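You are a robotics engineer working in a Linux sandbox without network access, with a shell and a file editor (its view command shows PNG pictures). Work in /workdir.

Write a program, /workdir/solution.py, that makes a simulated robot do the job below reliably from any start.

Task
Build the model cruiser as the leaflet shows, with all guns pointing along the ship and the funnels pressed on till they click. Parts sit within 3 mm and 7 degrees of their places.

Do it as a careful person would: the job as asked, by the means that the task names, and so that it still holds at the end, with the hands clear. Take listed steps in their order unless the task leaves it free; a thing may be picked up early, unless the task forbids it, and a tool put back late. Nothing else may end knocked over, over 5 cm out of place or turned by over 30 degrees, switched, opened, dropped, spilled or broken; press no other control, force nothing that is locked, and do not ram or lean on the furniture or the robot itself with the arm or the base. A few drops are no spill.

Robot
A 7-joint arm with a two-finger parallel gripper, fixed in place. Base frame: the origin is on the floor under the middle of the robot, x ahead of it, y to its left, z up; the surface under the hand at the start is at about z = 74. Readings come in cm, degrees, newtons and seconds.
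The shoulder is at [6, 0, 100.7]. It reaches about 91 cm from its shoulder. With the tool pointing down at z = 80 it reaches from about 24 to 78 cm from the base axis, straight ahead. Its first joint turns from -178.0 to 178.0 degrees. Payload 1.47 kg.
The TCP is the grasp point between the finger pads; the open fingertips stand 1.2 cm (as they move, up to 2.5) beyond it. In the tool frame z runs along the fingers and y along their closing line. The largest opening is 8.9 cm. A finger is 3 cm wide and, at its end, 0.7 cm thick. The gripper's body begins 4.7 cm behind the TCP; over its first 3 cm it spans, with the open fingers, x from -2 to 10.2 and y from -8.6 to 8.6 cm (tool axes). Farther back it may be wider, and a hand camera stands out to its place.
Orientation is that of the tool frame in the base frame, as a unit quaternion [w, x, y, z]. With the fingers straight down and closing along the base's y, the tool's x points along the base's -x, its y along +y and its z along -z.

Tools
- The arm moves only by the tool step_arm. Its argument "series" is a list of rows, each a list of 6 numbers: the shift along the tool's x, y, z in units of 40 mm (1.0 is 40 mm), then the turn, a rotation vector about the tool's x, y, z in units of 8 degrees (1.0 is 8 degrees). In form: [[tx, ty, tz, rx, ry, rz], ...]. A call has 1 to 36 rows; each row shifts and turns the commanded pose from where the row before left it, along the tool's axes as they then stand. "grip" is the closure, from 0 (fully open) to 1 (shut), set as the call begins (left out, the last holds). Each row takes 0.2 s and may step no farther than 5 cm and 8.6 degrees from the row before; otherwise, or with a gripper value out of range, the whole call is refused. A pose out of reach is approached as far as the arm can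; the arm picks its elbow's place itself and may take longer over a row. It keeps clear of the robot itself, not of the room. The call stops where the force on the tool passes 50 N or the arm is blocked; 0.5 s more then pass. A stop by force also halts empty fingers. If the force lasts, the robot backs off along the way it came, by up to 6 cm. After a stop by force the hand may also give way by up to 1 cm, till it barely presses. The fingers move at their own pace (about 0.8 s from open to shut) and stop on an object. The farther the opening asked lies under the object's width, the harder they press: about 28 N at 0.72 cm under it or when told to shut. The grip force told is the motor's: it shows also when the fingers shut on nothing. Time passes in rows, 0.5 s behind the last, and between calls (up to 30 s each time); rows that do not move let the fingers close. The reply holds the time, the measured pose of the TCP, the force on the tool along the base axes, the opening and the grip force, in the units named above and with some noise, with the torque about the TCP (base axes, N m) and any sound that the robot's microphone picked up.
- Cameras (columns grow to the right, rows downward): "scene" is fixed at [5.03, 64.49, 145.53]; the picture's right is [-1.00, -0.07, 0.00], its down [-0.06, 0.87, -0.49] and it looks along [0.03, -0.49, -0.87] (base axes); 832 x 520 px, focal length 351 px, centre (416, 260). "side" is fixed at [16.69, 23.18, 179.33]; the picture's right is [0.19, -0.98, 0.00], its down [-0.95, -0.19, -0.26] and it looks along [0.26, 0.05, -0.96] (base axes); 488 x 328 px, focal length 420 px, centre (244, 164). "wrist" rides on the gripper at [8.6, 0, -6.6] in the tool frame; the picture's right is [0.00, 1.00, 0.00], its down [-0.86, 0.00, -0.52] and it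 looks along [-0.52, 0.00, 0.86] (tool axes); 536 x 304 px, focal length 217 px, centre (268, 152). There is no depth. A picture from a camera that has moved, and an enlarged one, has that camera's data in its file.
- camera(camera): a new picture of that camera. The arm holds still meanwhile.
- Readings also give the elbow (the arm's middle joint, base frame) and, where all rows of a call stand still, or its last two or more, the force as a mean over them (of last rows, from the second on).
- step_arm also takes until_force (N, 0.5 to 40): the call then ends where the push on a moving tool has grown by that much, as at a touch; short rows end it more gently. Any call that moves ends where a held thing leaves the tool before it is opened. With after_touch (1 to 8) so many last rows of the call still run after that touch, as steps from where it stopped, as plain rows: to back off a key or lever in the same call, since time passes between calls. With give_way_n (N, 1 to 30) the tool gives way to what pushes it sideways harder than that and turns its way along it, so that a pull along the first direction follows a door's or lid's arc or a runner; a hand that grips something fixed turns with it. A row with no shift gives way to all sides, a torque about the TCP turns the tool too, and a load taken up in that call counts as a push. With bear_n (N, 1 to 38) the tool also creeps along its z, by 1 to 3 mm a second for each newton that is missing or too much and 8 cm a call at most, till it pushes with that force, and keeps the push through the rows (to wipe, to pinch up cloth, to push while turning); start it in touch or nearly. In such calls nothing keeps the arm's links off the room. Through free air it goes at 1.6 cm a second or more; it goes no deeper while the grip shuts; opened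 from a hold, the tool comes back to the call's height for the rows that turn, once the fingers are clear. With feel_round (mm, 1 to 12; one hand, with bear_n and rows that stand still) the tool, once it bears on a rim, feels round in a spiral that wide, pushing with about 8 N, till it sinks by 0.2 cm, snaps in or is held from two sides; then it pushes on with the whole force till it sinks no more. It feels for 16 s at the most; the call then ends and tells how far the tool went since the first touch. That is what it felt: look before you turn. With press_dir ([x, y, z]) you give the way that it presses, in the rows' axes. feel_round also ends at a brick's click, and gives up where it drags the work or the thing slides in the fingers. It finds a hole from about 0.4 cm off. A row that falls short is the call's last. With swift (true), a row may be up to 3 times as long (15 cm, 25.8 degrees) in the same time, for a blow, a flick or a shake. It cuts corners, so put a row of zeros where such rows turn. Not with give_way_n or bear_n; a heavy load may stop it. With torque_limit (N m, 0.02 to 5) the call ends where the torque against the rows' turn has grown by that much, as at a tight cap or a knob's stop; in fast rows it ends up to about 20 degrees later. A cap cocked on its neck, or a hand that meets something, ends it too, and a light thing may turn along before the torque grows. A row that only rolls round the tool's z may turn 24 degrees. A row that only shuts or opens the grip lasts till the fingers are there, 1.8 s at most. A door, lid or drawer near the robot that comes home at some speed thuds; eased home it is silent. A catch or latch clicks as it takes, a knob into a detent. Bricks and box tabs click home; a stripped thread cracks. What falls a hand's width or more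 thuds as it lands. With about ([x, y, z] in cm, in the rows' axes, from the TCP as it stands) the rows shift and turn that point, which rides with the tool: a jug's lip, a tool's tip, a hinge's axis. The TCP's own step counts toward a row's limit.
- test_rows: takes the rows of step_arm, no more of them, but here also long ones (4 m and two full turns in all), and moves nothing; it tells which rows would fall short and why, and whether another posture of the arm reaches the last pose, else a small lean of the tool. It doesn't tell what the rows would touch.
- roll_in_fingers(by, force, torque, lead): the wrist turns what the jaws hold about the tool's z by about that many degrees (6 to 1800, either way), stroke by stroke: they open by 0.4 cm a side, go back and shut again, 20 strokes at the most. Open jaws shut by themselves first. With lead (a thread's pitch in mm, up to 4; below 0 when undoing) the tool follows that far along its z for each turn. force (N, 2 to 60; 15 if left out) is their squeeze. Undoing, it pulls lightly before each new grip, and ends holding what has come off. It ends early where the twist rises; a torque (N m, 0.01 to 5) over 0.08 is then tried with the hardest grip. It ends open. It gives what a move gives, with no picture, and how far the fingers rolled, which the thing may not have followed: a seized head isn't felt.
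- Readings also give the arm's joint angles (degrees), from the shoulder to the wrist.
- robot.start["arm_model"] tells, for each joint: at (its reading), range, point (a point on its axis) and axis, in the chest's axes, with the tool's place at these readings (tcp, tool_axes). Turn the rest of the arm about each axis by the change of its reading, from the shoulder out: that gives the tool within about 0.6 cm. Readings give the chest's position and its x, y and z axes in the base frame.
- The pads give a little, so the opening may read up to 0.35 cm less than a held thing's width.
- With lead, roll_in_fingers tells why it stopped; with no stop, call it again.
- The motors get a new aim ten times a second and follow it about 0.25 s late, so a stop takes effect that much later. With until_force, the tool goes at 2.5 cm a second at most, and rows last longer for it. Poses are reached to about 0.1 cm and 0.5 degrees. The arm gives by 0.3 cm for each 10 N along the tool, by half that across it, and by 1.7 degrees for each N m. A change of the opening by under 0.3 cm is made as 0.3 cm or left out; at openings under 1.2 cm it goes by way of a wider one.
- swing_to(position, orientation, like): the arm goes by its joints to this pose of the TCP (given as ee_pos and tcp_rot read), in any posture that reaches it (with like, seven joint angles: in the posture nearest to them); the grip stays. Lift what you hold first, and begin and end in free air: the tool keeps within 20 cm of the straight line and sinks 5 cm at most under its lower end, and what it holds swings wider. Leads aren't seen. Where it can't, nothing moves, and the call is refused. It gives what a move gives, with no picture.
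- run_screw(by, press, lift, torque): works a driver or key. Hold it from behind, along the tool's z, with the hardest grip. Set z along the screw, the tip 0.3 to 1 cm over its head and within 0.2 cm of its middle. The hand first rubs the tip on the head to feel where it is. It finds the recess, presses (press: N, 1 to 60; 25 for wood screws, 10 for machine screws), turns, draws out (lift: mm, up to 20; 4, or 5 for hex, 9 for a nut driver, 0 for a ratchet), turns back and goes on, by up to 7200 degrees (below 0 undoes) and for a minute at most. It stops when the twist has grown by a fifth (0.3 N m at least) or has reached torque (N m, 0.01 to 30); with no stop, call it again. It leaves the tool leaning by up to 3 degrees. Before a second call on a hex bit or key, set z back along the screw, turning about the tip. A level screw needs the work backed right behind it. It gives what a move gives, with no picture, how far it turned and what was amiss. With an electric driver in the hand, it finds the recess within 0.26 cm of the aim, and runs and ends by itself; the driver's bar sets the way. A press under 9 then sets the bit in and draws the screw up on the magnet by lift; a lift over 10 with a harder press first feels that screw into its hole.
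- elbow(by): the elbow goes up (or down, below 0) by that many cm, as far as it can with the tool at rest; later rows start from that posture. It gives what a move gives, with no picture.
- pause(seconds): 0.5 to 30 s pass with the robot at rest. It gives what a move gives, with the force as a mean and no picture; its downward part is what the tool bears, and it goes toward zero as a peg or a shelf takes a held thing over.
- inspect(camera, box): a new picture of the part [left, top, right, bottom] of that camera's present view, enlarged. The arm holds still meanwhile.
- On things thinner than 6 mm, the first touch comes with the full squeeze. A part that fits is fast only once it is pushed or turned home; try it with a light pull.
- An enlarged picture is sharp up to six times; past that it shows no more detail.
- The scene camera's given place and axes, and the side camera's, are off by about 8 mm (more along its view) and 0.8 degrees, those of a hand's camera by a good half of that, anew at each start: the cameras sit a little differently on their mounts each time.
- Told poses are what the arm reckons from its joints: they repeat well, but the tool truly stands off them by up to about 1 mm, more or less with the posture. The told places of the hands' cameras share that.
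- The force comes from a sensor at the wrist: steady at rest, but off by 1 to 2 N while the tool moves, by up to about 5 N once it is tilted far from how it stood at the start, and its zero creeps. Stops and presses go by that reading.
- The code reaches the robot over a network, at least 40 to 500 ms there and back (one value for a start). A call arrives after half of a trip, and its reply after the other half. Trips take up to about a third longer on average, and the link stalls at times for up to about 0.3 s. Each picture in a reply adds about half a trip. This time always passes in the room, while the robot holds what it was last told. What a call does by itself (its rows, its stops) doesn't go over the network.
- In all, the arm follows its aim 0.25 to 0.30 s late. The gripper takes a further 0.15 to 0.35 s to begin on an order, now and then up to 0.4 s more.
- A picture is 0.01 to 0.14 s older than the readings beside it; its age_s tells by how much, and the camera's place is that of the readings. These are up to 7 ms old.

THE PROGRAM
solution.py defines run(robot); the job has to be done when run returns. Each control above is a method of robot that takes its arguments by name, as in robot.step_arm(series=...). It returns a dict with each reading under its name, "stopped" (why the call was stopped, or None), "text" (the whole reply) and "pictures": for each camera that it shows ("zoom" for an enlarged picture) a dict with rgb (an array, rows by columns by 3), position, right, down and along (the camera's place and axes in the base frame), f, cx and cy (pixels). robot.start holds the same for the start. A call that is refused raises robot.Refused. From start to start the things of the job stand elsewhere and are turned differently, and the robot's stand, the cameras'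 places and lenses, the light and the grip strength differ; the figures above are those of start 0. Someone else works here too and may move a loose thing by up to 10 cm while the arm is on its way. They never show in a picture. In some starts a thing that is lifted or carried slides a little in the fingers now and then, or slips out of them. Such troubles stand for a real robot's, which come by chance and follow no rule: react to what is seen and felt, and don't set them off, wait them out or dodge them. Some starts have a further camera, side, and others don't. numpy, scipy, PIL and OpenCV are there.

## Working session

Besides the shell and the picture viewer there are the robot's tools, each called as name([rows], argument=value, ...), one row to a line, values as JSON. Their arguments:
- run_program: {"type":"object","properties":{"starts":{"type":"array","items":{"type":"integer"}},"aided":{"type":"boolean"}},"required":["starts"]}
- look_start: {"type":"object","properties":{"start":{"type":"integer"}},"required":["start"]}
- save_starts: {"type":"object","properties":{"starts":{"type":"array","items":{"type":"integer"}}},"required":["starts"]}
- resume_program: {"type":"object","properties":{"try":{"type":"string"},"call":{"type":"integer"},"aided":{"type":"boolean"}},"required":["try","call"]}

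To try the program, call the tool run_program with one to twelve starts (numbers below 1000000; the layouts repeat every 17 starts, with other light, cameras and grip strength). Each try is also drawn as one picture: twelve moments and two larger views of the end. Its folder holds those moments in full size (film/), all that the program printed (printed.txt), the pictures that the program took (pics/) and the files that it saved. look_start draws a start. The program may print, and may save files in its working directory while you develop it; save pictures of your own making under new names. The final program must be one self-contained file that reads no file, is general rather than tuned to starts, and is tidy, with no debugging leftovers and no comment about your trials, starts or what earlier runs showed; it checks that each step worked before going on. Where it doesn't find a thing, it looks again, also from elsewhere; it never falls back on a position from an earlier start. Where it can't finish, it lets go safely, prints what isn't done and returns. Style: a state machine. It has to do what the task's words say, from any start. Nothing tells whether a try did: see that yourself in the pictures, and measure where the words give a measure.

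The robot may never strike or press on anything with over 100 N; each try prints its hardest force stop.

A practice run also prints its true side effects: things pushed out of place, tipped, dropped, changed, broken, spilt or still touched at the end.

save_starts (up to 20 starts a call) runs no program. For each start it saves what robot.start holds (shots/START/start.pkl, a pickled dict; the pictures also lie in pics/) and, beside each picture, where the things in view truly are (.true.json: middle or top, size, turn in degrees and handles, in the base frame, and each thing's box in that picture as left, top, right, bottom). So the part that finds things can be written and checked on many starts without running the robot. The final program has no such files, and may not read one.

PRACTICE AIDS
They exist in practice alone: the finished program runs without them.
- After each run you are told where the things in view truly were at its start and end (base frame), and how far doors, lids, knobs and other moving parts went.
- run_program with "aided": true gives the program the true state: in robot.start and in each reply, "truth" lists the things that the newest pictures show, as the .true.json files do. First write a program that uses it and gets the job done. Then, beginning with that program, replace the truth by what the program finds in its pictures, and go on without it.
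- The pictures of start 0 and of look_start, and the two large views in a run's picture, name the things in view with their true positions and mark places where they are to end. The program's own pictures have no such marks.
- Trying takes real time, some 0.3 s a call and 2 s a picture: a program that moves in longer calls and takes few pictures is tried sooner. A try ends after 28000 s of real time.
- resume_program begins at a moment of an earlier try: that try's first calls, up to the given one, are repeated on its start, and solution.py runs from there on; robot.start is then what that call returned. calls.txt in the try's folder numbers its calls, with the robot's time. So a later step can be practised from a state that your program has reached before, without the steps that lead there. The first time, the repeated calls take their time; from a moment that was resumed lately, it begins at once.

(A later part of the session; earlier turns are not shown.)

```bash
cd /workdir && cat dev/kin.py dev/arm.py
```

```text
# ---------------------------------------------------------------- the arm's build

SHOULDER = np.array([6.0, 0.0, 100.7])
UPPER_ARM, FOREARM = math.hypot(5.25, 29.3), math.hypot(7.75, 34.25)
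FOREARM_KINK = math.atan2(7.75, 34.25)
FULL_STRETCH = 64.2
WRIST_OFFSET, HAND_LENGTH = 7.6, 24.68
LINK_RADIUS = 6.0
WIDEST = 8.88
PAD_HALF, PAD_LENGTH = 1.5, 3.9
CAMERA = pose((8.6, 0, -6.6), np.array([[0, -0.8559, -0.5173], [1, 0, 0], [0, -0.5173, 0.8559]]))


def fingertip(opening):
    """How far the fingertips stand beyond the TCP."""
    return math.sqrt(5.5 ** 2 - (opening / 2 - 0.89) ** 2) - 3.0


@functools.lru_cache(None)
def hand_shape(tenths, whole):
    inner, tip = tenths / 20, fingertip(tenths / 10)
    solids = [Solid([(rectangle(4.0, 5.7), -16), (rectangle(2.3, 5.3), -4.6)], seen=False),
              box((-5.6, -1.7, -7.95), (-2.5, 1.7, -11.8)), box((7.4, -1.8, -6.0), (10.9, 1.8, -10.2)),
              box((3.0, -1.5, -9), (10, 1.5, -13)), lathe([(4.3, -26), (4.3, -16)], n=8, seen=False)] if whole else []
    for side in (-1, 1):
        def slab(half, near, far):
            return rectangle(half, (far - near) / 2) + (0, side * (far + near) / 2)

        link = 0.75 * inner + 5.6
        solids += [prism(slab(PAD_HALF, inner, inner + 0.7), tip - PAD_LENGTH, tip, seen=False),
                   prism(slab(0.85, inner + 0.5, inner + 1.25), tip - 4.0, tip - 0.55, seen=False),
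                   Solid([(slab(1.3, inner, link), -5.6), (slab(1.3, inner, link), -4.0),
                          (slab(1.5, inner, inner + 2.0), tip - 3.9)], seen=False)]
    return Shape(solids)


def hand(opening, whole=True):
    """The gripper with its camera, or the fingers alone, in the tool's frame."""
    return hand_shape(int(round(10 * min(max(opening, 0), WIDEST))), whole)


class Posture:
    """The arm with its elbow up, for a stack of tool poses; strain is infinite where it cannot do it."""

    def __init__(self, poses):
        poses = np.asarray(poses).reshape(-1, 4, 4)
        along = poses[:, :3, 2]
        self.flange = poses[:, :3, 3] - HAND_LENGTH * along
        forearm = unit((self.flange - SHOULDER) * (1, 1, 0))
        for _ in range(8):
            offset = unit(forearm - (forearm * along).sum(1, keepdims=True) * along)
            self.wrist = self.flange - WRIST_OFFSET * offset
            reach = self.wrist - SHOULDER
            out = unit(reach * (1, 1, 0))
            self.stretch = np.linalg.norm(reach, axis=1)
            rise = np.arcsin(reach[:, 2] / self.stretch)
            upper, fore = (np.arccos(((a * a - b * b + self.stretch ** 2) / (2 * a * self.stretch)).clip(-1, 1))
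                           for a, b in ((UPPER_ARM, FOREARM), (FOREARM, UPPER_ARM)))
            slope = rise - fore - FOREARM_KINK
            forearm = unit(forearm + out * np.cos(slope)[:, None] + UP * np.sin(slope)[:, None])
        self.elbow = SHOULDER + UPPER_ARM * (out * np.cos(rise + upper)[:, None] + UP * np.sin(rise + upper)[:, None])
        hinge, pitch = np.cross(UP, out), unit(np.cross(forearm, along))
        shoulder = math.pi / 2 - rise - upper - math.atan2(5.25, 29.3)
        self.joints = np.stack([
            np.arctan2(out[:, 1], out[:, 0]), shoulder, 0 * rise, math.pi / 2 - slope - shoulder,
            np.arctan2((np.cross(hinge, pitch) * forearm).sum(1), (hinge * pitch).sum(1)),
            np.arccos((forearm * along).sum(1).clip(-1, 1)),
            np.arctan2(-(poses[:, :3, 0] * pitch).sum(1), -(poses[:, :3, 1] * pitch).sum(1))], 1) / DEG
        fold, roll, bend, twist = np.abs(self.joints[:, 3:]).T
        self.lean = np.arccos((-along[:, 2]).clip(-1, 1)) / DEG
        limits = [(self.stretch, 61.5, FULL_STRETCH), (fold, 155, 172), (roll, 55, 95), (-bend, -40, -18), (twist, 135, 166)]
        self.strain = sum(np.where(value > most, np.inf, 1.5 * ((value - easy) / (most - easy)).clip(0) ** 2)
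                          for value, easy, most in limits)


def hand_pose(position, psi, lean=0.0):
    """The tool pointing down, its camera looking toward the heading psi, tipped camera-up by lean."""
    return pose(position, turn(UP, psi) @ np.diag([-1.0, 1, -1]) @ turn((0, 1, 0), lean))


def polar(T):
    """A tool pose as bearing, radius, height, lean (two numbers) and twist, all about the shoulder."""
    out = T[:3, 3] - SHOULDER
    bearing = heading(out)
    R = turn(UP, -bearing) @ T[:3, :3]
    lean = unit(np.cross(-UP, R[:, 2])) * angle(-UP, R[:, 2])
    level = Rotation.from_rotvec(-lean * DEG).as_matrix() @ R
    return np.array([bearing, math.hypot(*out[:2]), T[2, 3], lean[0], lean[1], heading(level[:, 0])])


def from_polar(values):
    bearing, radius, height, lean_x, lean_y, twist = values
    about = turn(UP, bearing)
    lean = Rotation.from_rotvec(np.array([lean_x, lean_y, 0]) * DEG).as_matrix()
    return pose(SHOULDER * (1, 1, 0) + about @ (radius, 0, height), about @ lean @ turn(UP, twist) @ np.diag([1.0, -1, -1]))


# ---------------------------------------------------------------- moving

class Arm:
    """The robot's controls in terms of tool poses, with its latest readings."""

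    def __init__(self, robot):
        self.robot, self.mount, self.clicked = robot, np.eye(4), False
        self.take(robot.start)

    def take(self, reply):
        w, x, y, z = reply['tcp_rot']
        self.pose = pose(reply['ee_pos'], Rotation.from_quat([x, y, z, w]).as_matrix())
        self.opening, self.squeeze = reply['gripper_width'], reply['gripper_force']
        self.force, self.joints = np.array(reply['wrist_force']), np.array(reply['joint angles'])
        self.stopped, self.at_rest = reply.get('stopped'), False
        self.clicked |= any(noise in str(reply.get('heard', '')) for noise in ('snap', 'click'))
        self.text = reply.get('text', '')  #DEV
        log('   .', self.pose[:3, 3], 'w', self.opening, self.squeeze, 'F', self.force, 'j', self.joints.round(), self.stopped or '', sound(self.text))  #DEV
        return not self.stopped

    def is_at(self, goal):
        off = six_of(inv(self.pose) @ goal)
        return np.linalg.norm(off[:3]) < 0.6 and np.linalg.norm(off[3:]) < 3

    def follow(self, poses, **options):
        """Goes through the poses, one a row; False if the arm was stopped on the way."""
        for first in range(0, len(poses), 36):
            if first and not self.is_at(poses[first - 1]):
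                return False
            part = [self.pose] + list(poses[first:first + 36])
            rows = np.array([six_of(inv(a) @ b) for a, b in zip(part, part[1:])]) / (4, 4, 4, 8, 8, 8)
            for half, most in ((rows[:, :3], 1.24), (rows[:, 3:], 1.07)):
                half /= np.maximum(np.linalg.norm(half, axis=1, keepdims=True) / most, 1)
            if not self.take(self.robot.step_arm(series=rows.tolist(), **options)):
                return False
        return True

    def straight(self, *goals, step=2.0, **options):
        poses, at = [], self.pose
        for goal in goals:
            move = six_of(inv(at) @ goal)
            n = 1 + int(max(np.linalg.norm(move[:3]) / step, np.linalg.norm(move[3:]) / 5))
            poses += [at @ nudge(move * (k + 1) / n) for k in range(n)]
            at = goal
        return self.follow(poses, **options)

    def shift(self, by, step=2.0, **options):
        """A plain shift in whole millimetres of the base's axes, which is as fine as the arm steps."""
        return self.straight(shifted(self.pose, np.round(by, 1)), step=step, **options)

    @staticmethod
    def closure(opening):
        return float(np.clip(1 - opening / WIDEST, 0, 1))

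    def set_fingers(self, opening):
        self.take(self.robot.step_arm(series=[[0.0] * 6] * 2, grip=self.closure(opening)))

    def polar(self):
        values = polar(self.pose)
        values[5] = wrap(values[5] + self.joints[6]) - self.joints[6]
        return values

    def out_of_posture(self, by):
        """Whether the elbow has drifted aside by so many degrees, or is about to bend the wrong way."""
        return abs(self.joints[2]) > by or self.joints[3] < 28

    def straighten(self):
        """Brings the elbow back up where it is out of posture; the hand has to be in free air."""
        posture = Posture(self.pose)
        if self.out_of_posture(15) and np.isfinite(posture.strain[0]):
            x, y, z, w = Rotation.from_matrix(self.pose[:3, :3]).as_quat()
            try:
                self.take(self.robot.swing_to(position=self.pose[:3, 3].tolist(), orientation=[w, x, y, z],
                                              like=posture.joints[0].tolist()))
            except self.robot.Refused:
                pass

    def wait(self, seconds):
        self.take(self.robot.pause(seconds=seconds))
        self.at_rest = True

    def look(self, point=None, width=None):
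        """A wrist picture: the whole view, or about width cm of it round a point."""
        if not self.at_rest:
            self.wait(0.5)
        if point is None:
            picture = self.robot.camera(camera='wrist')['pictures']['wrist']
        else:
            whole = self.robot.start['pictures']['wrist']
            size = np.array(whole['rgb'].shape[1::-1], float)
            x, y, z = apply(inv(self.pose @ CAMERA @ self.mount), point)
            half = size / 2 * np.clip(width * whole['f'] / max(z, 1) / size[0], 1 / 6, 1)
            middle = np.clip((whole['cx'], whole['cy']) + whole['f'] * np.array([x, y]) / max(z, 1), half, size - half)
            box = [*(middle - half).tolist(), *(middle + half).tolist()]
            picture = self.robot.inspect(camera='wrist', box=box)['pictures']['zoom']
        return View(picture, self.pose, self.opening, self.mount)


def joined(a, b):
    """Polar poses a row apart between two such poses, drawn in where they would lie out of reach."""
    d = b - a
    length = np.linalg.norm([d[0] * DEG * max(a[1], b[1]), d[1], d[2]])
    turning = abs(d[0] + d[5]) + math.hypot(d[3], d[4]) + abs(d[0]) * DEG * math.hypot(*b[3:5])
    if length < 0.02 and turning < 0.1:
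        return []
    n = 1 + int(max(length / 3.2, turning / 7.5))
    shares = np.unique(np.r_[0.4, 1:n, n - 0.4, n]) / n
    return list(drawn_in(a + d * shares[:, None]))


def drawn_in(values):
    values = np.array(values, float).reshape(-1, 6)
    for _ in range(3):
        values[:, 1] -= 1.1 * (Posture([from_polar(v) for v in values]).stretch - FULL_STRETCH).clip(0)
    return values
```

```bash
cd /workdir && cat dev/bench.py dev/debug.py
```

```text
# ---------------------------------------------------------------- the bench

SWELL = 0.015  # how much fatter or thinner than they are things may look
ROOM, SWING = 1.5, 2.4  # kept round the hand on its way: empty, and with a part that may slide in it


def play(sideways, up, tilt, twist):
    """How far a thing may be off its supposed pose, in cm and degrees, as the spread of a fit."""
    return sideways, sideways, up, tilt, tilt, twist


class Thing:
    """Something on the table; a part that has been put in its place knows its seat."""

    def __init__(self, kind, place):
        self.kind, self.shape, self.place, self.seat = kind, kind.shape, place, None
        self.may_wait = False  # whether it is known that it need not be fetched before its turn
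        self.shoved = False  # whether it has been moved out of another part's way
        self.shunned = []  # the hand's orientations on it that have not worked

    @property
    def middle(self):
        return apply(self.place, self.shape.middle)


def obstacle(place, *solids):
    return Thing(Kind('obstacle', Shape(solids)), place)


class Bench:
    """The things as they were last seen, and the room that they leave for the arm."""

    def __init__(self, things=(), white=None):
        self.things, self.white = list(things), white

    def without(self, *things):
        return Bench((t for t in self.things if t not in things), self.white)

    def plus(self, *things):
        return Bench(self.things + list(things), self.white)

    def of_kind(self, kind):
        return [t for t in self.things if t.kind is kind]

    @property
    def hull(self):
        return self.of_kind(HULL)[0]

    def gap(self, shape, place, within):
        """The distance of a placed shape from the nearest thing, as far as it is under within."""
        local = apply(inv(place), np.reshape([t.middle for t in self.things], (-1, 3)))
        apart = np.linalg.norm(local - local.clip(shape.low, shape.high), axis=1) - [t.shape.radius for t in self.things]
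        for k in np.argsort(apart):
            if within <= 0 or apart[k] > within:
                break
            within = gap_between(shape, place, self.things[k].shape, self.things[k].place, within)
        return within

    def bedding(self, thing):
        """The gap between a thing's edges and what is nearest to them; below 0 if it is sunk into something."""
        points = apply(thing.place, thing.shape.cloud)
        near = [t for t in self.things if t.kind.name != 'obstacle'
                and np.linalg.norm(t.middle - thing.middle) < t.shape.radius + thing.shape.radius + 2]
        return min([points[:, 2].min() - TABLE] + [t.shape.gap(apply(inv(t.place), points), 2.0) for t in near])

    def overlaps(self, thing):
        """Whether another loose part or a part of the ship already takes up this thing's room."""
        core = apply(thing.place, (thing.shape.cloud + thing.shape.middle) / 2)
        return any(t.shape.gap(apply(inv(t.place), core), 0.1) < -0.05 for t in self.things
                   if t.kind.grips or t.kind is HOLDER and thing.kind is not MAST)

    def clearance(self, tool, opening, load=None, within=ROOM):
        """The least gap round the hand and its load (a shape and its pose in the hand); it may graze the table."""
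        for shape, place in [(hand(opening), tool)] + ([(load[0], tool @ load[1])] if load else []):
            within = self.gap(shape, place, min(within, lowest(shape, place) - TABLE + 0.1))
        return within

    def arm_clear(self, tools):
        """Whether the wrist and the forearm keep off the table and all things, for each tool pose."""
        arm = Posture(tools)
        shares = np.linspace(0, 0.8, 7)[:, None, None]
        balls = np.concatenate([[arm.flange], arm.wrist + shares * (arm.elbow - arm.wrist)])
        lowest = balls[..., 2].min(0) - LINK_RADIUS
        clear = lowest > TABLE + 2
        for thing in self.things:
            if thing.middle[2] + thing.shape.radius > lowest.min():
                local = apply(inv(thing.place), balls.reshape(-1, 3))
                gaps = np.min([solid.gap(local) for solid in thing.shape.solids], 0)
                clear &= gaps.reshape(len(balls), -1).min(0) > LINK_RADIUS
        return clear

    def route(self, start, goal, opening, load=None):
        """Tool poses from one polar pose to another: up, across as low as is safe, and down."""
        def clear(way, margin):
            poses = [from_polar(values) for values in way]
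            return not poses or (self.arm_clear(poses).all() and
                                 all(self.clearance(T, opening, load, margin) >= margin for T in poses))

        def rising_late(way, room):
            """The way kept down till it has to rise, so that a part that slips does not fall far."""
            height = start[2]
            for values in way[:-1]:
                lower = (np.r_[values[:2], z, values[3:]] for z in np.arange(height, values[2], 1.5))
                height = values[2] = next((low for low in lower if np.isfinite(Posture(from_polar(low)).strain[0])
                                           and clear([low], room)), values)[2]
            for k in reversed(range(len(way) - 1)):
                way[k][2] = max(way[k][2], way[k + 1][2] - 2.5)
            return way

        ends = [self.clearance(from_polar(end), opening, load) for end in (start, goal)]
        if ends[1] <= 0:
            return None
        short = np.abs(goal - start) @ (1, 1, 0, 0.2, 0.2, 0.2) < 5
        rooms = [min(0.8 * min(ends), ROOM)] if short else [SWING, ROOM] if load else [ROOM]
        for room, lift in itertools.product(rooms, (0, 1.5, 3, 5, 7.5, 10, 13, 17, 22, 28)):
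            for inward in [(0, 0)] + [(0, 8)] * bool(load and not short) + [(8, 8)] * (lift > 3):
                high = np.array([start, goal])
                high[:, 1], high[:, 2] = high[:, 1] - inward, max(start[2], goal[2]) + lift
                high = drawn_in(high)
                across, down = joined(*high), joined(high[1], goal)
                if clear(across, room) and clear(down, min(0.8 * ends[1], 0.6 + inward[1])) \
                        and clear(joined(start, high[0]), min(0.8 * ends[0] - 0.05, 0.6)):
                    across = rising_late([high[0]] + across, room) if load and not inward[0] else [high[0]] + across
                    return [from_polar(values) for values in joined(start, across[0]) + across[1:] + down]
        return None

    def in_view(self, thing, tool, opening):
        """The share of a thing's edges that the hand's camera would have in sight from a tool pose."""
        camera = tool @ CAMERA
        points = thing.shape.points[thing.shape.visible(apply(inv(thing.place), camera[:3, 3]))]
        points = apply(thing.place, points[::1 + len(points) // 60])
        seen = apply(inv(camera), points)
        shown = (np.abs(seen[:, :2]) < seen[:, 2:] * (1.15, 0.66)).all(1)
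        for shape, place in [(hand(opening, False), tool)] + [(t.shape, t.place) for t in self.things if t is not thing]:
            shown &= ~shape.hides(apply(inv(place), camera[:3, 3]), apply(inv(place), points))
        return shown.mean()

    def viewpoint(self, point, distance, twist, lean, opening=WIDEST, thing=None):
        """A free tool pose whose camera looks at the point, as near to this twist and lean as may be."""
        poses, costs = [], []
        for a, b in itertools.product(range(-165, 166, 15), (-15, 0, 10, 20, 30)):
            T = hand_pose((0, 0, 0), heading(point - SHOULDER) + 180 + a, b)
            camera = T @ CAMERA
            poses.append(shifted(T, point - distance * unit(camera[:3, 2] - 0.15 * camera[:3, 1]) - camera[:3, 3]))
            costs.append(abs(a - twist) / 30 + abs(b - lean) / 10)
        costs = costs + Posture(poses).strain + np.where(self.arm_clear(poses), 0, np.inf)
        for share, k in itertools.product((0.7, 0.35), np.argsort(costs)[:np.isfinite(costs).sum()]):
            if (not thing or self.in_view(thing, poses[k], opening) > share) and self.clearance(poses[k], opening) >= ROOM:
                return poses[k]
        return None

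    def likeness(self, thing, views):
        """How well, from 0 to 1, the colours where a thing would show agree with its paints."""
        agreements, weights = [0.7], [8.0]
        for view in views if self.white is not None else ():
            for paint, colour, area, upward in view.paints(thing, self.things):
                (red, green, blue), wall = np.log(colour / self.white), min(1.2 * (1 - upward), 1)
                least, most, redness, blueness = PAINTS[paint] + wall * WALL_SHADE
                light = (red + green + blue) / 3
                off = np.array([light - np.clip(light, least, most), red - green - redness, blue - green - blueness])
                off /= np.array([0.2, 0.15, 0.19]) * (1 + 0.4 * wall)
                agreements.append(math.exp(-0.5 * np.sum(off[:1 if paint == 'black' else 3] ** 2)))
                weights.append(math.sqrt(area) * (2.2 - wall))
        return float(np.average(agreements, weights=weights))

    def fit(self, thing, views, spread, reaches, fitter=surest_fit, frame=None):
        """Fits a thing to the views. The fit has its place, and a score that counts its colours too."""
        fit = self.fit_together([thing], views, pose(thing.middle) if frame is None else frame, spread, reaches, fitter)
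        fit.place = fit.change @ thing.place
        fit.thing = Thing(thing.kind, fit.place)
        fit.score = fit.match * (0.4 + 0.6 * self.without(thing).likeness(fit.thing, views))
        return fit

    def fit_together(self, things, views, frame, spread, reaches, fitter=surest_fit):
        """Fits things to the views as one body that shifts and turns in a frame. The fit has the change of its pose."""
        sightings = [view.sighting(t.shape, t.place, self.without(t).things) for view in views for t in things]

        def model(values):
            change = frame @ nudge(values[:6]) @ inv(frame)
            changes = {view: inv(view.camera) @ change @ view.camera for view in views}
            return [Sighting(s.view, s.shape, changes[s.view] @ s.place, s.blockers, values[6]) for s in sightings]

        fit = fitter(model, spread + (SWELL,), reaches)
        fit.change = frame @ nudge(fit.values[:6]) @ inv(frame)
        return fit


import pickle, time, re  #DEV
np.set_printoptions(precision=2, suppress=True, linewidth=200)  #DEV
LOG = open('log.txt', 'w')  #DEV
def log(*a):  #DEV
    print('%6.1f' % time.process_time(), *[round(x, 3) if isinstance(x, float) else x for x in a], file=LOG, flush=True)  #DEV
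def sound(t):  #DEV
    return ' | '.join(l for l in t.split('\n') if re.search('sound|hear|click|thud|short|felt|sank', l))  #DEV
def show(p):  #DEV
    a, b = Posture(p.pick), Posture(p.goal @ inv(p.in_hand))  #DEV
    return '%s cost %.1f w %.1f/%.1f lean %.0f %.0f str %.1f %.1f tw %.0f %.0f tilt %.1f pad %s at %s' % (p.thing.kind.name, p.cost, p.width, p.opening, a.lean[0], b.lean[0], a.stretch[0], b.stretch[0], a.joints[0, 6], b.joints[0, 6], angle(p.goal[:3, 2], UP), p.in_hand[:3, 3].round(1), p.thing.middle)  #DEV
KEPT = [0]  #DEV
def keep(name, view, things, others):  #DEV
    im = (255 * (view.image[:, :, ::-1].clip(0, 255) / 255.) ** .7).astype('u1')  #DEV
    for k, t in enumerate(things):  #DEV
        s = view.sighting(t.shape, t.place, [o for o in list(things) + list(others) if o is not t])  #DEV
        for u, v in s.samples()[1]: cv2.circle(im, (int(round(u * 8)), int(round(v * 8))), 5, (255, 255, 0) if k else (255, 0, 255), -1, cv2.LINE_AA, 3)  #DEV
    KEPT[0] += 1; cv2.imwrite('k%03d_%s.jpg' % (KEPT[0], name), im); log('   kept', KEPT[0])  #DEV
DUMPS = [0]  #DEV
def dump(name, b, views):  #DEV
    DUMPS[0] += 1; log('   dump', DUMPS[0])  #DEV
    pickle.dump(dict(plain(b), pose=b.arm.pose, truth=b.robot.truths[-len(views):], load=b.load and dict(b.load.__dict__, thing=None, kind=b.load.kind.name), seat=b.seat.name if b.seat else None,  #DEV
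        views=[(v.tool, v.f, v.centre, v.opening, cv2.imencode('.png', v.raw)[1]) for v in views]), open('d%03d_%s.pkl' % (DUMPS[0], name), 'wb'))  #DEV
RESUME = None  #DEV
class Counting:  #DEV
    def __init__(self, robot):  #DEV
        self.truths = []  #DEV
        self.real, self.calls, self.Refused, self.start = robot, 0, robot.Refused, robot.start  #DEV
        if RESUME: self.start = dict(robot.pause(seconds=0.5), pictures={'wrist': dict(rgb=np.zeros((304, 536, 3)), f=216.8, cx=268., cy=152.)})  #DEV
    def __getattr__(self, name):  #DEV
        def call(**k):  #DEV
            self.calls += 1  #DEV
            r = getattr(self.real, name)(**k)  #DEV
            if name in ('inspect', 'camera'): self.truths.append(r.get('truth'))  #DEV
            return r  #DEV
        return call  #DEV
def plain(b):  #DEV
    T = [(t.kind.name, t.place, t.seat.name if t.seat else None, [dict(s.__dict__, patches=[]) for s in t.shape.solids] if t.kind.name == 'obstacle' else None) for t in b.bench.things]  #DEV
    return dict(things=T, white=b.bench.white, mount=b.arm.mount, spots=b.spots, tries=b.tries, given_up=b.given_up, clicked=b.clicked)  #DEV
def things_of(d):  #DEV
    out = []  #DEV
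    for name, place, seat, solids in d['things']:  #DEV
        if solids:  #DEV
            S = [Solid.__new__(Solid) for _ in solids]  #DEV
            for s, x in zip(S, solids): s.__dict__.update(x, patches=[])  #DEV
            out.append(obstacle(place, *S))  #DEV
        else:  #DEV
            out.append(Thing(next(k for k in KINDS + (HULL,) if k.name == name), place)); out[-1].seat = next((s for s in SEATS if s.name == seat), None)  #DEV
    return out  #DEV
def checkpoint(b):  #DEV
    pickle.dump(plain(b), open('c%04d.pkl' % b.robot.calls, 'wb'))  #DEV
def restore(b):  #DEV
    d = pickle.loads(RESUME)  #DEV
    b.bench, b.arm.mount, b.spots, b.tries, b.given_up = Bench(things_of(d), d['white']), d['mount'], d['spots'], d['tries'], d['given_up']  #DEV
    b.clicked, b.changed = d.get('clicked') or {t.seat.name for t in b.bench.of_kind(FUNNEL) if t.seat}, True  #DEV
    return State.CHOOSE  #DEV
TROUBLE = 0  #DEV
DROPS = {}  #DEV
def trouble(b, route):  #DEV
    rng = DROPS.setdefault('rng', np.random.default_rng(int(1000 * abs(b.bench.hull.place[0, 3])) % 9973))  #DEV
    if b.seat.name in DROPS or len(route) < 8 or not b.load.final: return route  #DEV
    DROPS[b.seat.name] = 1  #DEV
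    if rng.random() > TROUBLE: return route  #DEV
    k = min(int(len(route) * rng.uniform(0.3, 1.0)), len(route) - 2)  #DEV
    b.arm.follow(route[:k]); log('TROUBLE', b.seat.name, k, len(route), b.held().middle)  #DEV
    b.arm.follow(route[k:k + 3] + route[k + 2:k + 3] * 2, grip=b.arm.closure(b.load.width + 0.6)); b.arm.set_fingers(b.load.width - SQUEEZE)  #DEV
    b.check_load(); return route[k + 3:] or route[-1:]  #DEV
```

```bash
cd /workdir && awk '/PLAN deckhouse/{f=1} f' runs/032_start74/log.txt | grep -v "cand\|kept\|dump" | cut -c1-200 | sed -n 1,125p
```

```text
  48.9 PLAN deckhouse cost 4.5 w 5.9/7.6 lean 7 7 str 48.3 59.7 tw 16 7 tilt 0.0 pad [-0.3  1.2  4.5] at [43.77 45.19 75.43] True
  48.9 STATE APPROACH deckhouse 227
  48.9    . [63.96 39.98 89.03] w 7.63 0.0 F [ 0.7  0.  -0.1] j [ 44.  60. -25.  40.  21.  82.  74.]  
  48.9    . [42.3  45.67 83.42] w 7.63 0.0 F [0.7 0.1 0.1] j [ 67.  27. -17. 107.   9.  40.   8.]  
  48.9    . [42.3  45.66 83.44] w 7.63 0.1 F [ 0.5  0.2 -0.1] j [ 68.  27. -17. 107.   9.  40.   8.]  
  48.9    . [42.3  45.66 83.43] w 7.63 0.1 F [0.7 0.2 0. ] j [ 68.  27. -17. 107.   9.  40.   8.]  
  49.1 SEEN 0.775 0.803 [-0.04 -0.03 -0.04  0.22 -0.09 -0.09  0.01]
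  49.1 STATE GRASP deckhouse 232
  49.1    . [42.46 45.78 81.08] w 7.63 0.1 F [ 0.7 -0.1  0.3] j [ 66.  29. -16. 108.  10.  36.   7.]  
  49.1    . [42.72 46.01 78.45] w 7.63 0.0 F [ 0.1 -0.2  0.2] j [ 65.  33. -15. 108.  11.  33.   7.]  
  49.1    . [42.85 46.25 79.17] w 4.69 0.3 F [ 0.4 -0.4  2.4] j [ 65.  32. -14. 107.  11.  34.   7.] stopped in row 2: the held thing left the tool; the commanded pose is now the measured one 
  49.1 GRIP 4.69 5.88 0.3 [-0.33  0.16  0.67]
  49.1    . [42.83 46.27 79.  ] w 7.56 0.0 F [ 0.1  0.  -0.3] j [ 65.  32. -14. 107.  11.  34.   7.]  
  49.1 MISSED [-0.33  0.16  0.67]
  49.1    . [42.32 45.76 83.96] w 7.56 0.1 F [1.  0.1 0. ] j [ 66.  26. -16. 108.   8.  40.   8.]  
  49.1    . [ 42.25  45.87 105.94] w 7.56 0.2 F [ 0.9  0.7 -0.5] j [ 62.  23. -15.  72.   6.  86.  10.]  
  49.1    . [ 42.23  45.84 105.98] w 7.56 0.1 F [0.3 0.  0.2] j [51. 23.  0. 72. -0. 86. 14.]  
  49.1 STATE SEARCH deckhouse 239
  49.2    . [41.01 41.89 98.73] w 7.56 0.1 F [ 0.2  0.2 -0.1] j [ 49.   1.   1. 120.   0.  40.  -0.]  
  49.2    . [41.02 41.89 98.78] w 7.56 0.1 F [ 0.2  0.2 -0.1] j [ 49.   0.   1. 120.   0.  40.  -0.]  
  49.4 SEARCHED []
  49.4 STATE CHOOSE deckhouse 242
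  49.6 PLAN deckhouse cost 6.0 w 5.9/7.6 lean 8 7 str 48.1 59.7 tw 16 7 tilt 0.0 pad [-0.3  1.2  4.5] at [43.73 45.16 75.39] True
  49.6 STATE APPROACH deckhouse 242
  49.6    . [41.02 41.89 98.78] w 7.56 0.0 F [0.2 0.2 0. ] j [ 49.   0.   1. 120.   0.  40.  -0.]  
  49.6    . [42.23 45.54 83.38] w 7.59 0.1 F [0.7 0.2 0.2] j [ 50.  25.   2. 108.  -4.  39.  17.]  
  49.6    . [42.21 45.52 83.36] w 7.56 0.1 F [0.9 0.3 0. ] j [ 50.  25.   2. 108.  -4.  39.  17.]  
  49.6    . [42.21 45.52 83.36] w 7.56 0.1 F [0.9 0.3 0.2] j [ 50.  25.   2. 108.  -4.  39.  17.]  
  49.7 SEEN 0.75 0.779 [ 0.    0.52 -0.03  0.01 -0.06 -0.15  0.  ]
  49.8 STATE GRASP deckhouse 247
  49.8    . [42.52 46.35 81.03] w 7.56 0.0 F [0.8 0.2 0.1] j [ 51.  29.   2. 107.  -5.  37.  18.]  
  49.8    . [42.68 46.46 78.4 ] w 7.56 0.0 F [0.4 0.  0.1] j [ 51.  32.   2. 107.  -5.  34.  18.]  
  49.8    . [42.72 46.54 78.55] w 5.88 27.3 F [ 0.3 -0.5  4. ] j [ 51.  32.   2. 106.  -5.  34.  18.]  
  49.8 GRIP 5.88 5.88 27.3 [-0.01  0.05  0.12]
  49.8    . [42.69 46.45 81.87] w 5.88 27.4 F [ 0.4  0.  -0.5] j [ 50.  29.   2. 106.  -5.  38.  18.]  
  49.8 STATE CARRY deckhouse 251
  49.9    . [50.93 53.51 90.18] w 5.88 26.9 F [ 0.6  0.6 -0.8] j [48. 45.  4. 65. -4. 63.  9.]  
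  49.9 STATE ALIGN deckhouse 252
  49.9    . [50.9  53.5  90.16] w 5.88 27.1 F [ 0.7  0.3 -0.6] j [48. 44.  4. 65. -4. 63.  9.]  
  50.1 HELD deckhouse 0.887 [ 0.08 -0.01 -0.01  0.03 -0.06  0.06 -0.01]
  50.8 SHIP 0.793 [-0.    0.02  0.04 -0.02  0.08 -0.02  0.  ]
  51.0 BASE 0.737 [-0.01 -0.01 -0.01  0.01 -0.02 -0.03  0.  ]
  51.0 ERROR 0.107 [ 0.01  0.1   3.47 -0.06  0.13 -0.23]
  51.0    . [50.82 53.46 86.68] w 5.88 26.7 F [ 0.2  0.2 -0.5] j [48. 46.  4. 69. -4. 58.  8.]  
  51.0 STATE ALIGN deckhouse 256
  51.0    . [50.82 53.46 86.71] w 5.88 27.1 F [ 0.2  0.2 -0.5] j [48. 46.  4. 69. -4. 58.  8.]  
  51.2 HELD deckhouse 0.885 [ 0.08 -0.01 -0.01  0.09 -0.04  0.11 -0.01]
  51.8 SHIP 0.818 [-0.01  0.01  0.04 -0.12  0.11  0.    0.  ]
  52.0 BASE 0.761 [-0.01 -0.02 -0.02  0.05 -0.06 -0.04  0.  ]
  52.0 ERROR 0.054 [-0.01  0.05  0.02  0.    0.23  0.23]
  52.0 LEFT [-0.03 -0.05]
  52.0 STATE LOWER deckhouse 259
  52.0    . [50.87 53.49 86.14] w 5.04 0.1 F [0.4 0.7 0.2] j [48. 46.  4. 69. -4. 57.  9.] stopped in row 10: the held thing left the tool; the commanded pose is now the measured one 
  52.0 DROPPED deckhouse LOWER [51.96 52.82 82.97] 
  52.0 STATE SEARCH deckhouse 260
  52.0    . [ 43.81  54.38 100.7 ] w 5.08 0.1 F [0.5 0.2 0. ] j [  48.   37.   20.   62.  -27.   79. -101.]  
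  52.1    . [ 43.82  54.38 100.68] w 5.08 0.0 F [0.7 0.3 0. ] j [  48.   37.   20.   62.  -27.   79. -101.]  
  52.1    . [ 54.17  45.6  100.6 ] w 5.08 0.1 F [0.3 0.3 0.1] j [43. 36. -7. 62. 17. 77. 93.]  
  52.1    . [ 54.63  44.99 100.68] w 5.08 0.1 F [ 0.7  0.2 -0.1] j [ 43.  36.  -8.  63.  19.  78. 104.]  
  52.1    . [ 54.63  44.99 100.67] w 5.08 0.0 F [0.7 0.2 0. ] j [ 43.  36.  -8.  63.  19.  78. 104.]  
  52.2    . [ 51.46  52.22 102.35] w 5.08 0.2 F [1.1 0.2 0. ] j [47. 39.  4. 55. -2. 76.  1.]  
  52.2    . [ 51.45  52.22 102.34] w 5.08 0.0 F [1.1 0.3 0. ] j [47. 40.  4. 55. -2. 76.  1.]  
  77.8    found
  77.8 SEARCHED []
  77.8 STATE STUDY deckhouse 270
  77.9    . [ 51.48  52.25 103.9 ] w 5.08 0.1 F [0.6 0.1 0. ] j [47. 42.  4. 48. -3. 80.  1.]  
  77.9    . [ 51.48  52.24 103.91] w 5.08 0.1 F [0.5 0.1 0. ] j [47. 42.  4. 49. -3. 80.  1.]  
  77.9    . [ 43.65  54.53 102.25] w 5.08 0.0 F [0.7 0.2 0.1] j [  50.   38.   18.   58.  -26.   82. -102.]  
  77.9    . [ 43.64  54.54 102.29] w 5.08 0.0 F [0.6 0.2 0.2] j [  50.   38.   18.   58.  -26.   82. -102.]  
  78.0    . [ 54.16  45.35 102.27] w 5.08 0.0 F [ 0.5  0.2 -0.1] j [44. 36. -8. 60. 18. 80. 93.]  
  78.0    . [ 54.59  44.88 102.3 ] w 5.08 0.1 F [ 0.8  0.1 -0.2] j [ 43.  36.  -9.  60.  20.  80. 104.]  
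  78.0    . [ 54.61  44.87 102.21] w 5.08 0.0 F [ 0.6 -0.1 -0.1] j [ 43.  36.  -9.  60.  20.  80. 104.]  
  79.4 STUDIED deckhouse 0.799 0.822 [51.9  52.82 82.45] [-0. -0.  1.]
  79.4 STATE CHOOSE deckhouse 280
  79.4 STATE INSPECT deckhouse 280
  79.4    . [43.63 57.83 99.7 ] w 5.08 0.0 F [0.9 0.4 0.5] j [ 60.  39. -11.  61.  20.  73. 122.]  
  79.4    . [43.63 57.82 99.6 ] w 5.08 0.1 F [1.  0.3 0.3] j [ 60.  39. -11.  61.  20.  73. 122.]  
  79.7 SHIP 0.848 [ 0.01  0.01  0.02 -0.05  0.07  0.11 -0.  ]
  79.8 BASE 0.894 [-0.01 -0.   -0.01 -0.01  0.04 -0.04 -0.  ]
  79.8 CHECK fore small turret, port True 0.885 [ 0.01  0.02 -0.   -0.34  0.01 -0.37 -0.  ] [0.02 0.5 ]
  80.1 SHIP 0.848 [ 0.    0.01  0.01 -0.06  0.08  0.11 -0.  ]
  80.1 BASE 0.892 [-0.   -0.01 -0.01 -0.    0.02 -0.05 -0.  ]
  80.2 CHECK fore small turret, starboard True 0.865 [ 0.04  0.01  0.   -0.23 -0.   -0.   -0.  ] [0.04 0.23]
  80.4 SHIP 0.847 [-0.   -0.    0.01 -0.06  0.07  0.11 -0.  ]
  80.5 BASE 0.889 [-0.    0.   -0.    0.01  0.04 -0.04 -0.  ]
  80.6 CHECK fore twin turret True 0.834 [-0.02 -0.01  0.02  0.05 -0.32 -0.05  0.  ] [0.03 0.33]
  80.6    . [53.62 47.88 99.68] w 5.08 0.0 F [0.8 0.  0. ] j [ 47.  39. -11.  60.  22.  77. 106.]  
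  80.6    . [53.62 47.89 99.68] w 5.08 0.0 F [0.7 0.1 0.1] j [ 47.  39. -11.  60.  21.  77. 106.]  
  81.0 SHIP 0.826 [ 0.    0.01  0.03 -0.04 -0.05  0.01  0.  ]
  81.0 BASE 0.791 [-0.02 -0.03  0.    0.01 -0.03 -0.06 -0.  ]
  81.1 CHECK port lifeboat True 0.938 [ 0.03 -0.   -0.01  0.17 -0.03 -0.06  0.  ] [0.03 0.18]
  81.4 SHIP 0.825 [-0.    0.02  0.03 -0.05 -0.04  0.01  0.  ]
  81.5 BASE 0.819 [-0.01 -0.   -0.02  0.01  0.04 -0.   -0.  ]
  81.5 CHECK starboard lifeboat True 0.932 [ 0.01  0.03  0.02 -0.25 -0.13 -0.21 -0.  ] [0.03 0.35]
  81.6    . [62.19 37.31 99.7 ] w 5.08 0.0 F [ 0.6 -0.1  0. ] j [ 37.  39. -14.  60.  23.  78. 104.]  
  81.6    . [62.19 37.32 99.71] w 5.08 0.0 F [0.7 0.  0.1] j [ 37.  39. -14.  60.  23.  78. 104.]  
  82.0 SHIP 0.854 [ 0.05  0.01  0.04 -0.01  0.07  0.07  0.  ]
  82.1 BASE 0.89 [-0.02  0.   -0.01 -0.01  0.03  0.   -0.  ]
  82.2 CHECK aft small turret, port True 0.856 [ 0.02  0.02  0.01  0.04 -0.01  0.71 -0.  ] [0.02 0.71]
  82.6 SHIP 0.855 [ 0.04  0.01  0.03 -0.02  0.07  0.07  0.  ]
  82.7 BASE 0.888 [-0.02  0.   -0.01  0.    0.02  0.   -0.  ]
  82.7 CHECK aft small turret, starboard True 0.805 [ 0.01  0.01  0.02  0.18 -0.22  1.    0.  ] [0.02 1.04]
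  83.1 SHIP 0.855 [ 0.05  0.02  0.03 -0.01  0.07  0.07  0.  ]
  83.2 BASE 0.889 [-0.02  0.01 -0.01 -0.02  0.01  0.   -0.  ]
  83.3 CHECK aft twin turret True 0.88 [ 0.04 -0.02  0.03  0.49  0.21  0.07  0.01] [0.06 0.54]
  83.3 STATE CHOOSE deckhouse 289
  83.5 PLAN deckhouse cost 4.4 w 5.9/7.6 lean 7 7 str 59.7 59.7 tw 7 7 tilt 0.0 pad [-0.3  1.2  4.5] at [51.9  52.82 82.45] True
  83.5 STATE APPROACH deckhouse 289
  83.5    . [62.19 37.32 99.71] w 7.59 0.1 F [ 0.6 -0.2  0. ] j [ 37.  39. -14.  60.  23.  78. 104.]  
  83.5    . [50.47 53.19 90.48] w 7.59 0.0 F [ 0.5 -0.4  0.1] j [48. 43.  4. 67. -4. 62.  9.]  
  83.5    . [50.45 53.19 90.5 ] w 7.59 0.0 F [ 0.4 -0.3  0. ] j [48. 43.  4. 67. -4. 62.  9.]  
  83.5    . [50.45 53.19 90.49] w 7.59 0.1 F [ 0.5 -0.3 -0.1] j [48. 43.  4. 67. -4. 62.  9.]  
  83.7 SEEN 0.728 0.829 [-0.01 -0.   -0.08  0.16 -0.07 -0.01  0.01]
  83.7 STATE GRASP deckhouse 294
  83.7    . [50.67 53.31 88.12] w 7.59 0.0 F [ 0.4 -0.1  0. ] j [49. 44.  2. 69. -3. 59.  8.]  
  83.7    . [50.8  53.45 85.27] w 7.59 0.1 F [0.4 0.4 0.2] j [49. 46.  2. 70. -2. 56.  8.]  
  83.7    . [50.81 53.47 85.55] w 5.88 27.5 F [-0.6 -1.   4.2] j [49. 46.  2. 70. -2. 56.  8.]  
  83.7 GRIP 5.88 5.88 27.5 [ 0.07 -0.02  0.12]
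  83.7    . [50.82 53.44 88.75] w 5.88 27.6 F [ 0.3  0.2 -0.9] j [49. 45.  2. 67. -2. 61.  8.]  
  83.7 STATE CARRY deckhouse 298
  83.7    . [50.83 53.46 89.79] w 5.08 0.1 F [ 0.6  0.1 -0.3] j [49. 44.  2. 66. -3. 62.  8.] stopped in row 3: the held thing left the tool; the commanded pose is now the measured one 
  83.7 DROPPED deckhouse CARRY [51.93 52.77 86.61] 
  83.7 STATE SEARCH deckhouse 299
  83.8    . [ 43.71  54.4  100.6 ] w 5.08 0.0 F [0.8 0.4 0.3] j [  49.   37.   19.   62.  -26.   79. -101.]  
  83.8    . [ 43.73  54.4  100.58] w 5.08 0.1 F [0.8 0.4 0.3] j [  49.   37.   19.   62.  -26.   79. -101.]  
```

```bash
cd /workdir && cat /tmp/tr.py; cat /tmp/tp.py; cat dev/replay.py; cat dev/ed.py; cat dev/b; awk '/PLAN deckhouse/{n++} n==2' runs/031_start63/log.txt | grep -v "cand\|kept\|dump" | cut -c1-200 | sed -n 1,50p
```

```text
exec(open('/workdir/dev/replay.py').read())
import sys
def log(*a): pass
run=sys.argv[1]
for f in sorted(glob.glob(f'/workdir/runs/{run}/c0*.pkl')):
    d=pickle.load(open(f,'rb'))
    B=Builder.__new__(Builder); B.bench=Bench(things_of(d),d['white']); B.spots=d['spots']; B.tries=collections.Counter(); B.clicked=d['clicked']; B.given_up=set()
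    B.seat=seat=next((s for s in SEATS if not B.is_done(s)),None)
    if not seat: continue
    plan,final=B.plan_for(seat)
    if not plan: print(seat.name,'NONE'); continue
    bench=B.bench.without(plan.thing); kind=plan.thing.kind; load=(kind.shape,plan.in_hand)
    hover=stand_off=shifted(plan.goal@inv(plan.in_hand),(kind.lead+HOVER)*UP)
    for up in np.arange(0.8,10,0.8):
        higher=from_polar(drawn_in(polar(shifted(hover,up*UP)))[0])
        if bench.gap(kind.shape,stand_off@plan.in_hand,SWING)==SWING or bench.clearance(higher,plan.width,load,.2)<.2: break
        stand_off=higher
    t0=time.time(); s=shifted(plan.pick,lift_of(kind)*UP)
    R=bench.route(polar(s),polar(stand_off),plan.width,load)
    steps=[np.linalg.norm((a-b)[:3,3]) for a,b in zip([s]+R,R)]
    print('%-12s w%.1f %.1fs step%.1f'%(kind.name,plan.width,time.time()-t0,max(steps)),' '.join('%d%s'%(lowest(kind.shape,T@plan.in_hand)-TABLE,'*' if B.over_ship((T@plan.in_hand)[:3,3],1) else '') for T in R))
exec(open('/workdir/dev/replay.py').read())
import sys,random
def log(*a): pass
d=pickle.load(open('/workdir/runs/027_start45/'+sorted(f for f in os.listdir('/workdir/runs/027_start45') if f.startswith('c0'))[4],'rb'))
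rng=np.random.default_rng(int(sys.argv[1]))
def builder(d):
    B=Builder.__new__(Builder); B.bench=Bench(things_of(d),d['white']); B.spots=d['spots']; B.tries=collections.Counter(); B.clicked=set(); B.given_up=set(); return B
for name in sys.argv[2].split(','):
  kind=BYNAME[name]
  for ri,rest in enumerate(rests(kind)):
    if rest[2,2]>.99: continue
    for rep in range(int(sys.argv[3])):
        B=builder(d); b=B.bench
        seat=[s for s in SEATS if s.kind is kind and s.name not in B.built()]
        if not seat: 
            seat=[s for s in SEATS if s.kind is kind]; b.things.remove(B.built()[seat[0].name])
        seat=seat[0]; B.seat=seat
        for s in SEATS[:SEATS.index(seat)]:
            if s.name not in B.built():
                t=B.loose(s.kind)[0]; t.seat=s; t.place=B.seat_place(s)
        for t in B.loose(kind): b.things.remove(t)
        while True:
            p=B.spots[rng.integers(len(B.spots))]; part=Thing(kind,flat(*p,rng.uniform(0,360))@rest)
            if b.gap(kind.shape,part.place,.3)>=.3 and abs(apply(inv(b.hull.place),p)[0])<26 and -25<apply(inv(b.hull.place),p)[1]<0: break
        b.things.append(part); out=[]; t0=time.time(); at=apply(inv(b.hull.place),p)[:2].round()
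        for step in range(5):
            plan,final=B.plan_for(seat)
            if not plan: out.append('NONE'); break
            a,c=Posture(plan.pick),Posture(plan.goal@inv(plan.in_hand))
            out.append('%s%s w%.1f %.0f/%.0f->%.0f c%.0f'%('' if plan.thing is part else plan.thing.kind.name+' ','R' if plan.rough else '',plan.width,a.lean[0],c.lean[0],angle(plan.goal[:3,2],UP),plan.cost))
            if final: break
            plan.thing.place=plan.goal
        print(name,ri,'tilt %.0f'%angle(rest[:3,2],UP),at,'%.0fs'%(time.time()-t0),' | '.join(out),flush=True)
exec(open('/workdir/dev/offsurvey.py').read())
_load('arm','plan','job')
src=open('/workdir/dev/debug.py').read(); exec(src[src.index('def sound'):])
def keep(*a): pass
def dump(*a): pass
BYNAME={k.name:k for k in KINDS+(HULL,)}
def undump(run,n):
    f=glob.glob(f'/workdir/runs/{run}/d{n:03d}_*.pkl')[0]; d=pickle.load(open(f,'rb')); V=[]
    for tool,fl,centre,opening,png in d['views']:
        V.append(View(dict(rgb=cv2.imdecode(png,1),f=fl,cx=centre[0]+.5,cy=centre[1]+.5,right=(1,0,0),down=(0,1,0),along=(0,0,1),position=(0,0,0)),tool,opening,d['mount']))
    T=things_of(d)
    d['bench']=Bench(T,d['white']); d['V']=V; d['seat']=next((s for s in SEATS if s.name==d['seat']),None); d['name']=f.split('_')[-1][:-4]
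    return d
def dumps(run):
    for f in sorted(glob.glob(f'/workdir/runs/{run}/d*.pkl')):
        yield int(f.split('/')[-1][1:4]), f.split('_')[-1][:-4]
def sub(f,a,b):
    t=open('/workdir/dev/'+f).read(); assert t.count(a)>=1,(f,a); open('/workdir/dev/'+f,'w').write(t.replace(a,b,1))
def between(f,a,b,new):
    s=open('/workdir/dev/'+f).read(); i=s.index(a); j=s.index(b,i) if b else len(s)
    open('/workdir/dev/'+f,'w').write(s[:i]+new+s[j:])
#!/bin/bash
/workdir/dev/build.sh $1 bench.py survey.py plan.py job.py
 208.8 PLAN deckhouse cost 5.1 w 3.9/5.6 lean 0 0 str 42.4 54.6 tw -104 87 tilt 0.0 pad [ 4.7 -0.   2.8] at [51.57 18.22 75.39] True
 208.8 STATE APPROACH deckhouse 654
 208.8    . [67.43 25.42 89.12] w 5.64 0.1 F [ 0.2  0.2 -0.2] j [25. 44. -3. 66.  2. 70. 91.]  
 208.8    . [53.87 14.16 81.88] w 5.64 0.0 F [0.3 0.4 0. ] j [ -6.  19.  24. 120. -11.  43. -95.]  
 208.8    . [53.87 14.17 81.92] w 5.64 0.1 F [0.3 0.4 0.2] j [ -6.  19.  24. 120. -11.  43. -95.]  
 208.8    . [53.87 14.17 81.92] w 5.64 0.0 F [0.4 0.4 0.1] j [ -6.  19.  24. 120. -11.  43. -95.]  
 208.9 SEEN 0.889 0.914 [-0.02  0.02 -0.07 -0.27 -0.18 -0.05  0.01]
 208.9 STATE GRASP deckhouse 659
 208.9    . [53.92 14.23 79.39] w 5.64 0.1 F [0.  0.2 0.2] j [ -7.  22.  24. 121. -15.  39. -93.]  
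 208.9    . [53.85 14.06 76.75] w 5.64 0.0 F [ 0.3  0.1 -0.2] j [ -6.  26.  23. 122. -18.  35. -91.]  
 208.9    . [53.82 14.05 76.75] w 3.84 21.9 F [0.3 0.6 0. ] j [ -6.  26.  23. 122. -18.  35. -91.]  
 208.9 GRIP 3.84 3.88 21.9 [0.07 0.12 0.  ]
 208.9    . [53.84 14.07 80.23] w 3.84 22.1 F [ 0.   0.4 -0.9] j [ -8.  21.  25. 122. -14.  39. -93.]  
 208.9 STATE CARRY deckhouse 663
 209.0    . [51.45 41.57 88.31] w 3.84 22.1 F [-0.1  0.4 -0.8] j [37. 33.  7. 86. -4. 62. 90.]  
 209.0 STATE ALIGN deckhouse 664
 209.0    . [51.42 41.59 88.32] w 3.84 22.3 F [-0.3  0.5 -0.7] j [37. 33.  8. 86. -4. 62. 90.]  
 209.2 HELD deckhouse 0.872 [-0.05 -0.02 -0.01  0.13  0.1   0.05 -0.01]
 209.7 SHIP 0.884 [ 0.06  0.03 -0.06 -0.03  0.2   0.1   0.01]
 209.8 BASE 0.951 [-0.01  0.   -0.    0.06  0.06 -0.    0.  ]
 209.8 ERROR 0.143 [-0.15 -0.02  3.49  0.14 -0.24  0.24]
 209.8    . [51.51 41.52 84.79] w 3.84 21.8 F [ 0.   0.2 -0.4] j [37. 35.  7. 88. -5. 57. 90.]  
 209.8 STATE ALIGN deckhouse 668
 209.8    . [51.51 41.53 84.83] w 3.84 21.8 F [ 0.   0.3 -0.5] j [37. 35.  7. 88. -5. 57. 90.]  
 210.0 HELD deckhouse 0.884 [-0.04 -0.02 -0.01  0.08  0.27  0.05 -0.  ]
 210.4 SHIP 0.902 [ 0.03  0.05 -0.05 -0.18  0.26  0.1  -0.  ]
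 210.5 BASE 0.935 [-0.01 -0.   -0.01  0.06  0.06 -0.03  0.  ]
 210.5 ERROR 0.03 [-0.   -0.03  0.    0.2  -0.25 -0.25]
 210.5 LEFT [0.02 0.02]
 210.5 STATE LOWER deckhouse 671
 210.5    . [51.55 41.53 83.75] w 3.84 21.7 F [-0.8 -0.3  3.4] j [37. 36.  7. 88. -4. 56. 90.]  
 210.5 DOWN -0.009 [-0.8 -0.3  3.4] False 
 210.5 STATE RELEASE deckhouse 672
 210.5    . [51.56 41.54 83.74] w 3.84 22.3 F [-0.5 -0.1  3.4] j [37. 36.  7. 88. -4. 56. 90.]  
 210.5    . [51.5  41.52 83.54] w 4.6 0.0 F [-0.3  0.5  0.2] j [37. 36.  7. 88. -4. 56. 90.]  
 210.6    . [51.54 41.48 88.64] w 4.6 0.1 F [ 0.3  0.5 -0.2] j [37. 33.  7. 85. -4. 62. 90.]  
 210.6 STATE CHECK deckhouse 675
 210.6    . [51.53 41.47 88.61] w 4.6 0.0 F [ 0.4  0.6 -0.3] j [37. 33.  7. 85. -4. 62. 90.]  
 211.3 SHIP 0.853 [ 0.02  0.04 -0.08  0.09  0.17  0.13  0.01]
 211.5 BASE 0.889 [-0.01 -0.    0.01  0.01  0.03  0.02 -0.01]
 211.6 CHECK deckhouse True 0.893 [-0.02  0.03 -0.09  0.21  0.31 -0.11  0.02] [0.1  0.39]
 211.6 STATE CHOOSE deckhouse 678
 211.7 PLAN bridge cost 0.3 w 3.5/5.2 lean 0 0 str 38.9 54.9 tw 59 1 tilt 0.0 pad [-0.   0.2  2.8] at [20.57 44.15 75.04] True
 211.7 STATE APPROACH bridge 678
 211.7    . [51.54 41.47 88.61] w 5.21 0.1 F [ 0.3  0.5 -0.1] j [37. 33.  7. 85. -4. 62. 90.]  
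 211.7    . [20.59 44.18 81.62] w 5.21 0.1 F [0.  0.3 0.3] j [ 48.  14.  24. 128.  -9.  40.  65.]  
 211.7    . [20.6  44.18 81.67] w 5.21 0.1 F [-0.1  0.3  0.3] j [ 48.  14.  24. 128.  -8.  40.  65.]  
 211.7    . [20.59 44.18 81.66] w 5.21 0.0 F [0.  0.3 0.4] j [ 48.  14.  24. 128.  -8.  40.  65.]  
 211.8 SEEN 0.894 0.931 [ 0.11  0.07 -0.04 -0.14 -0.05  0.13 -0.  ]
 211.8 STATE GRASP bridge 683
```

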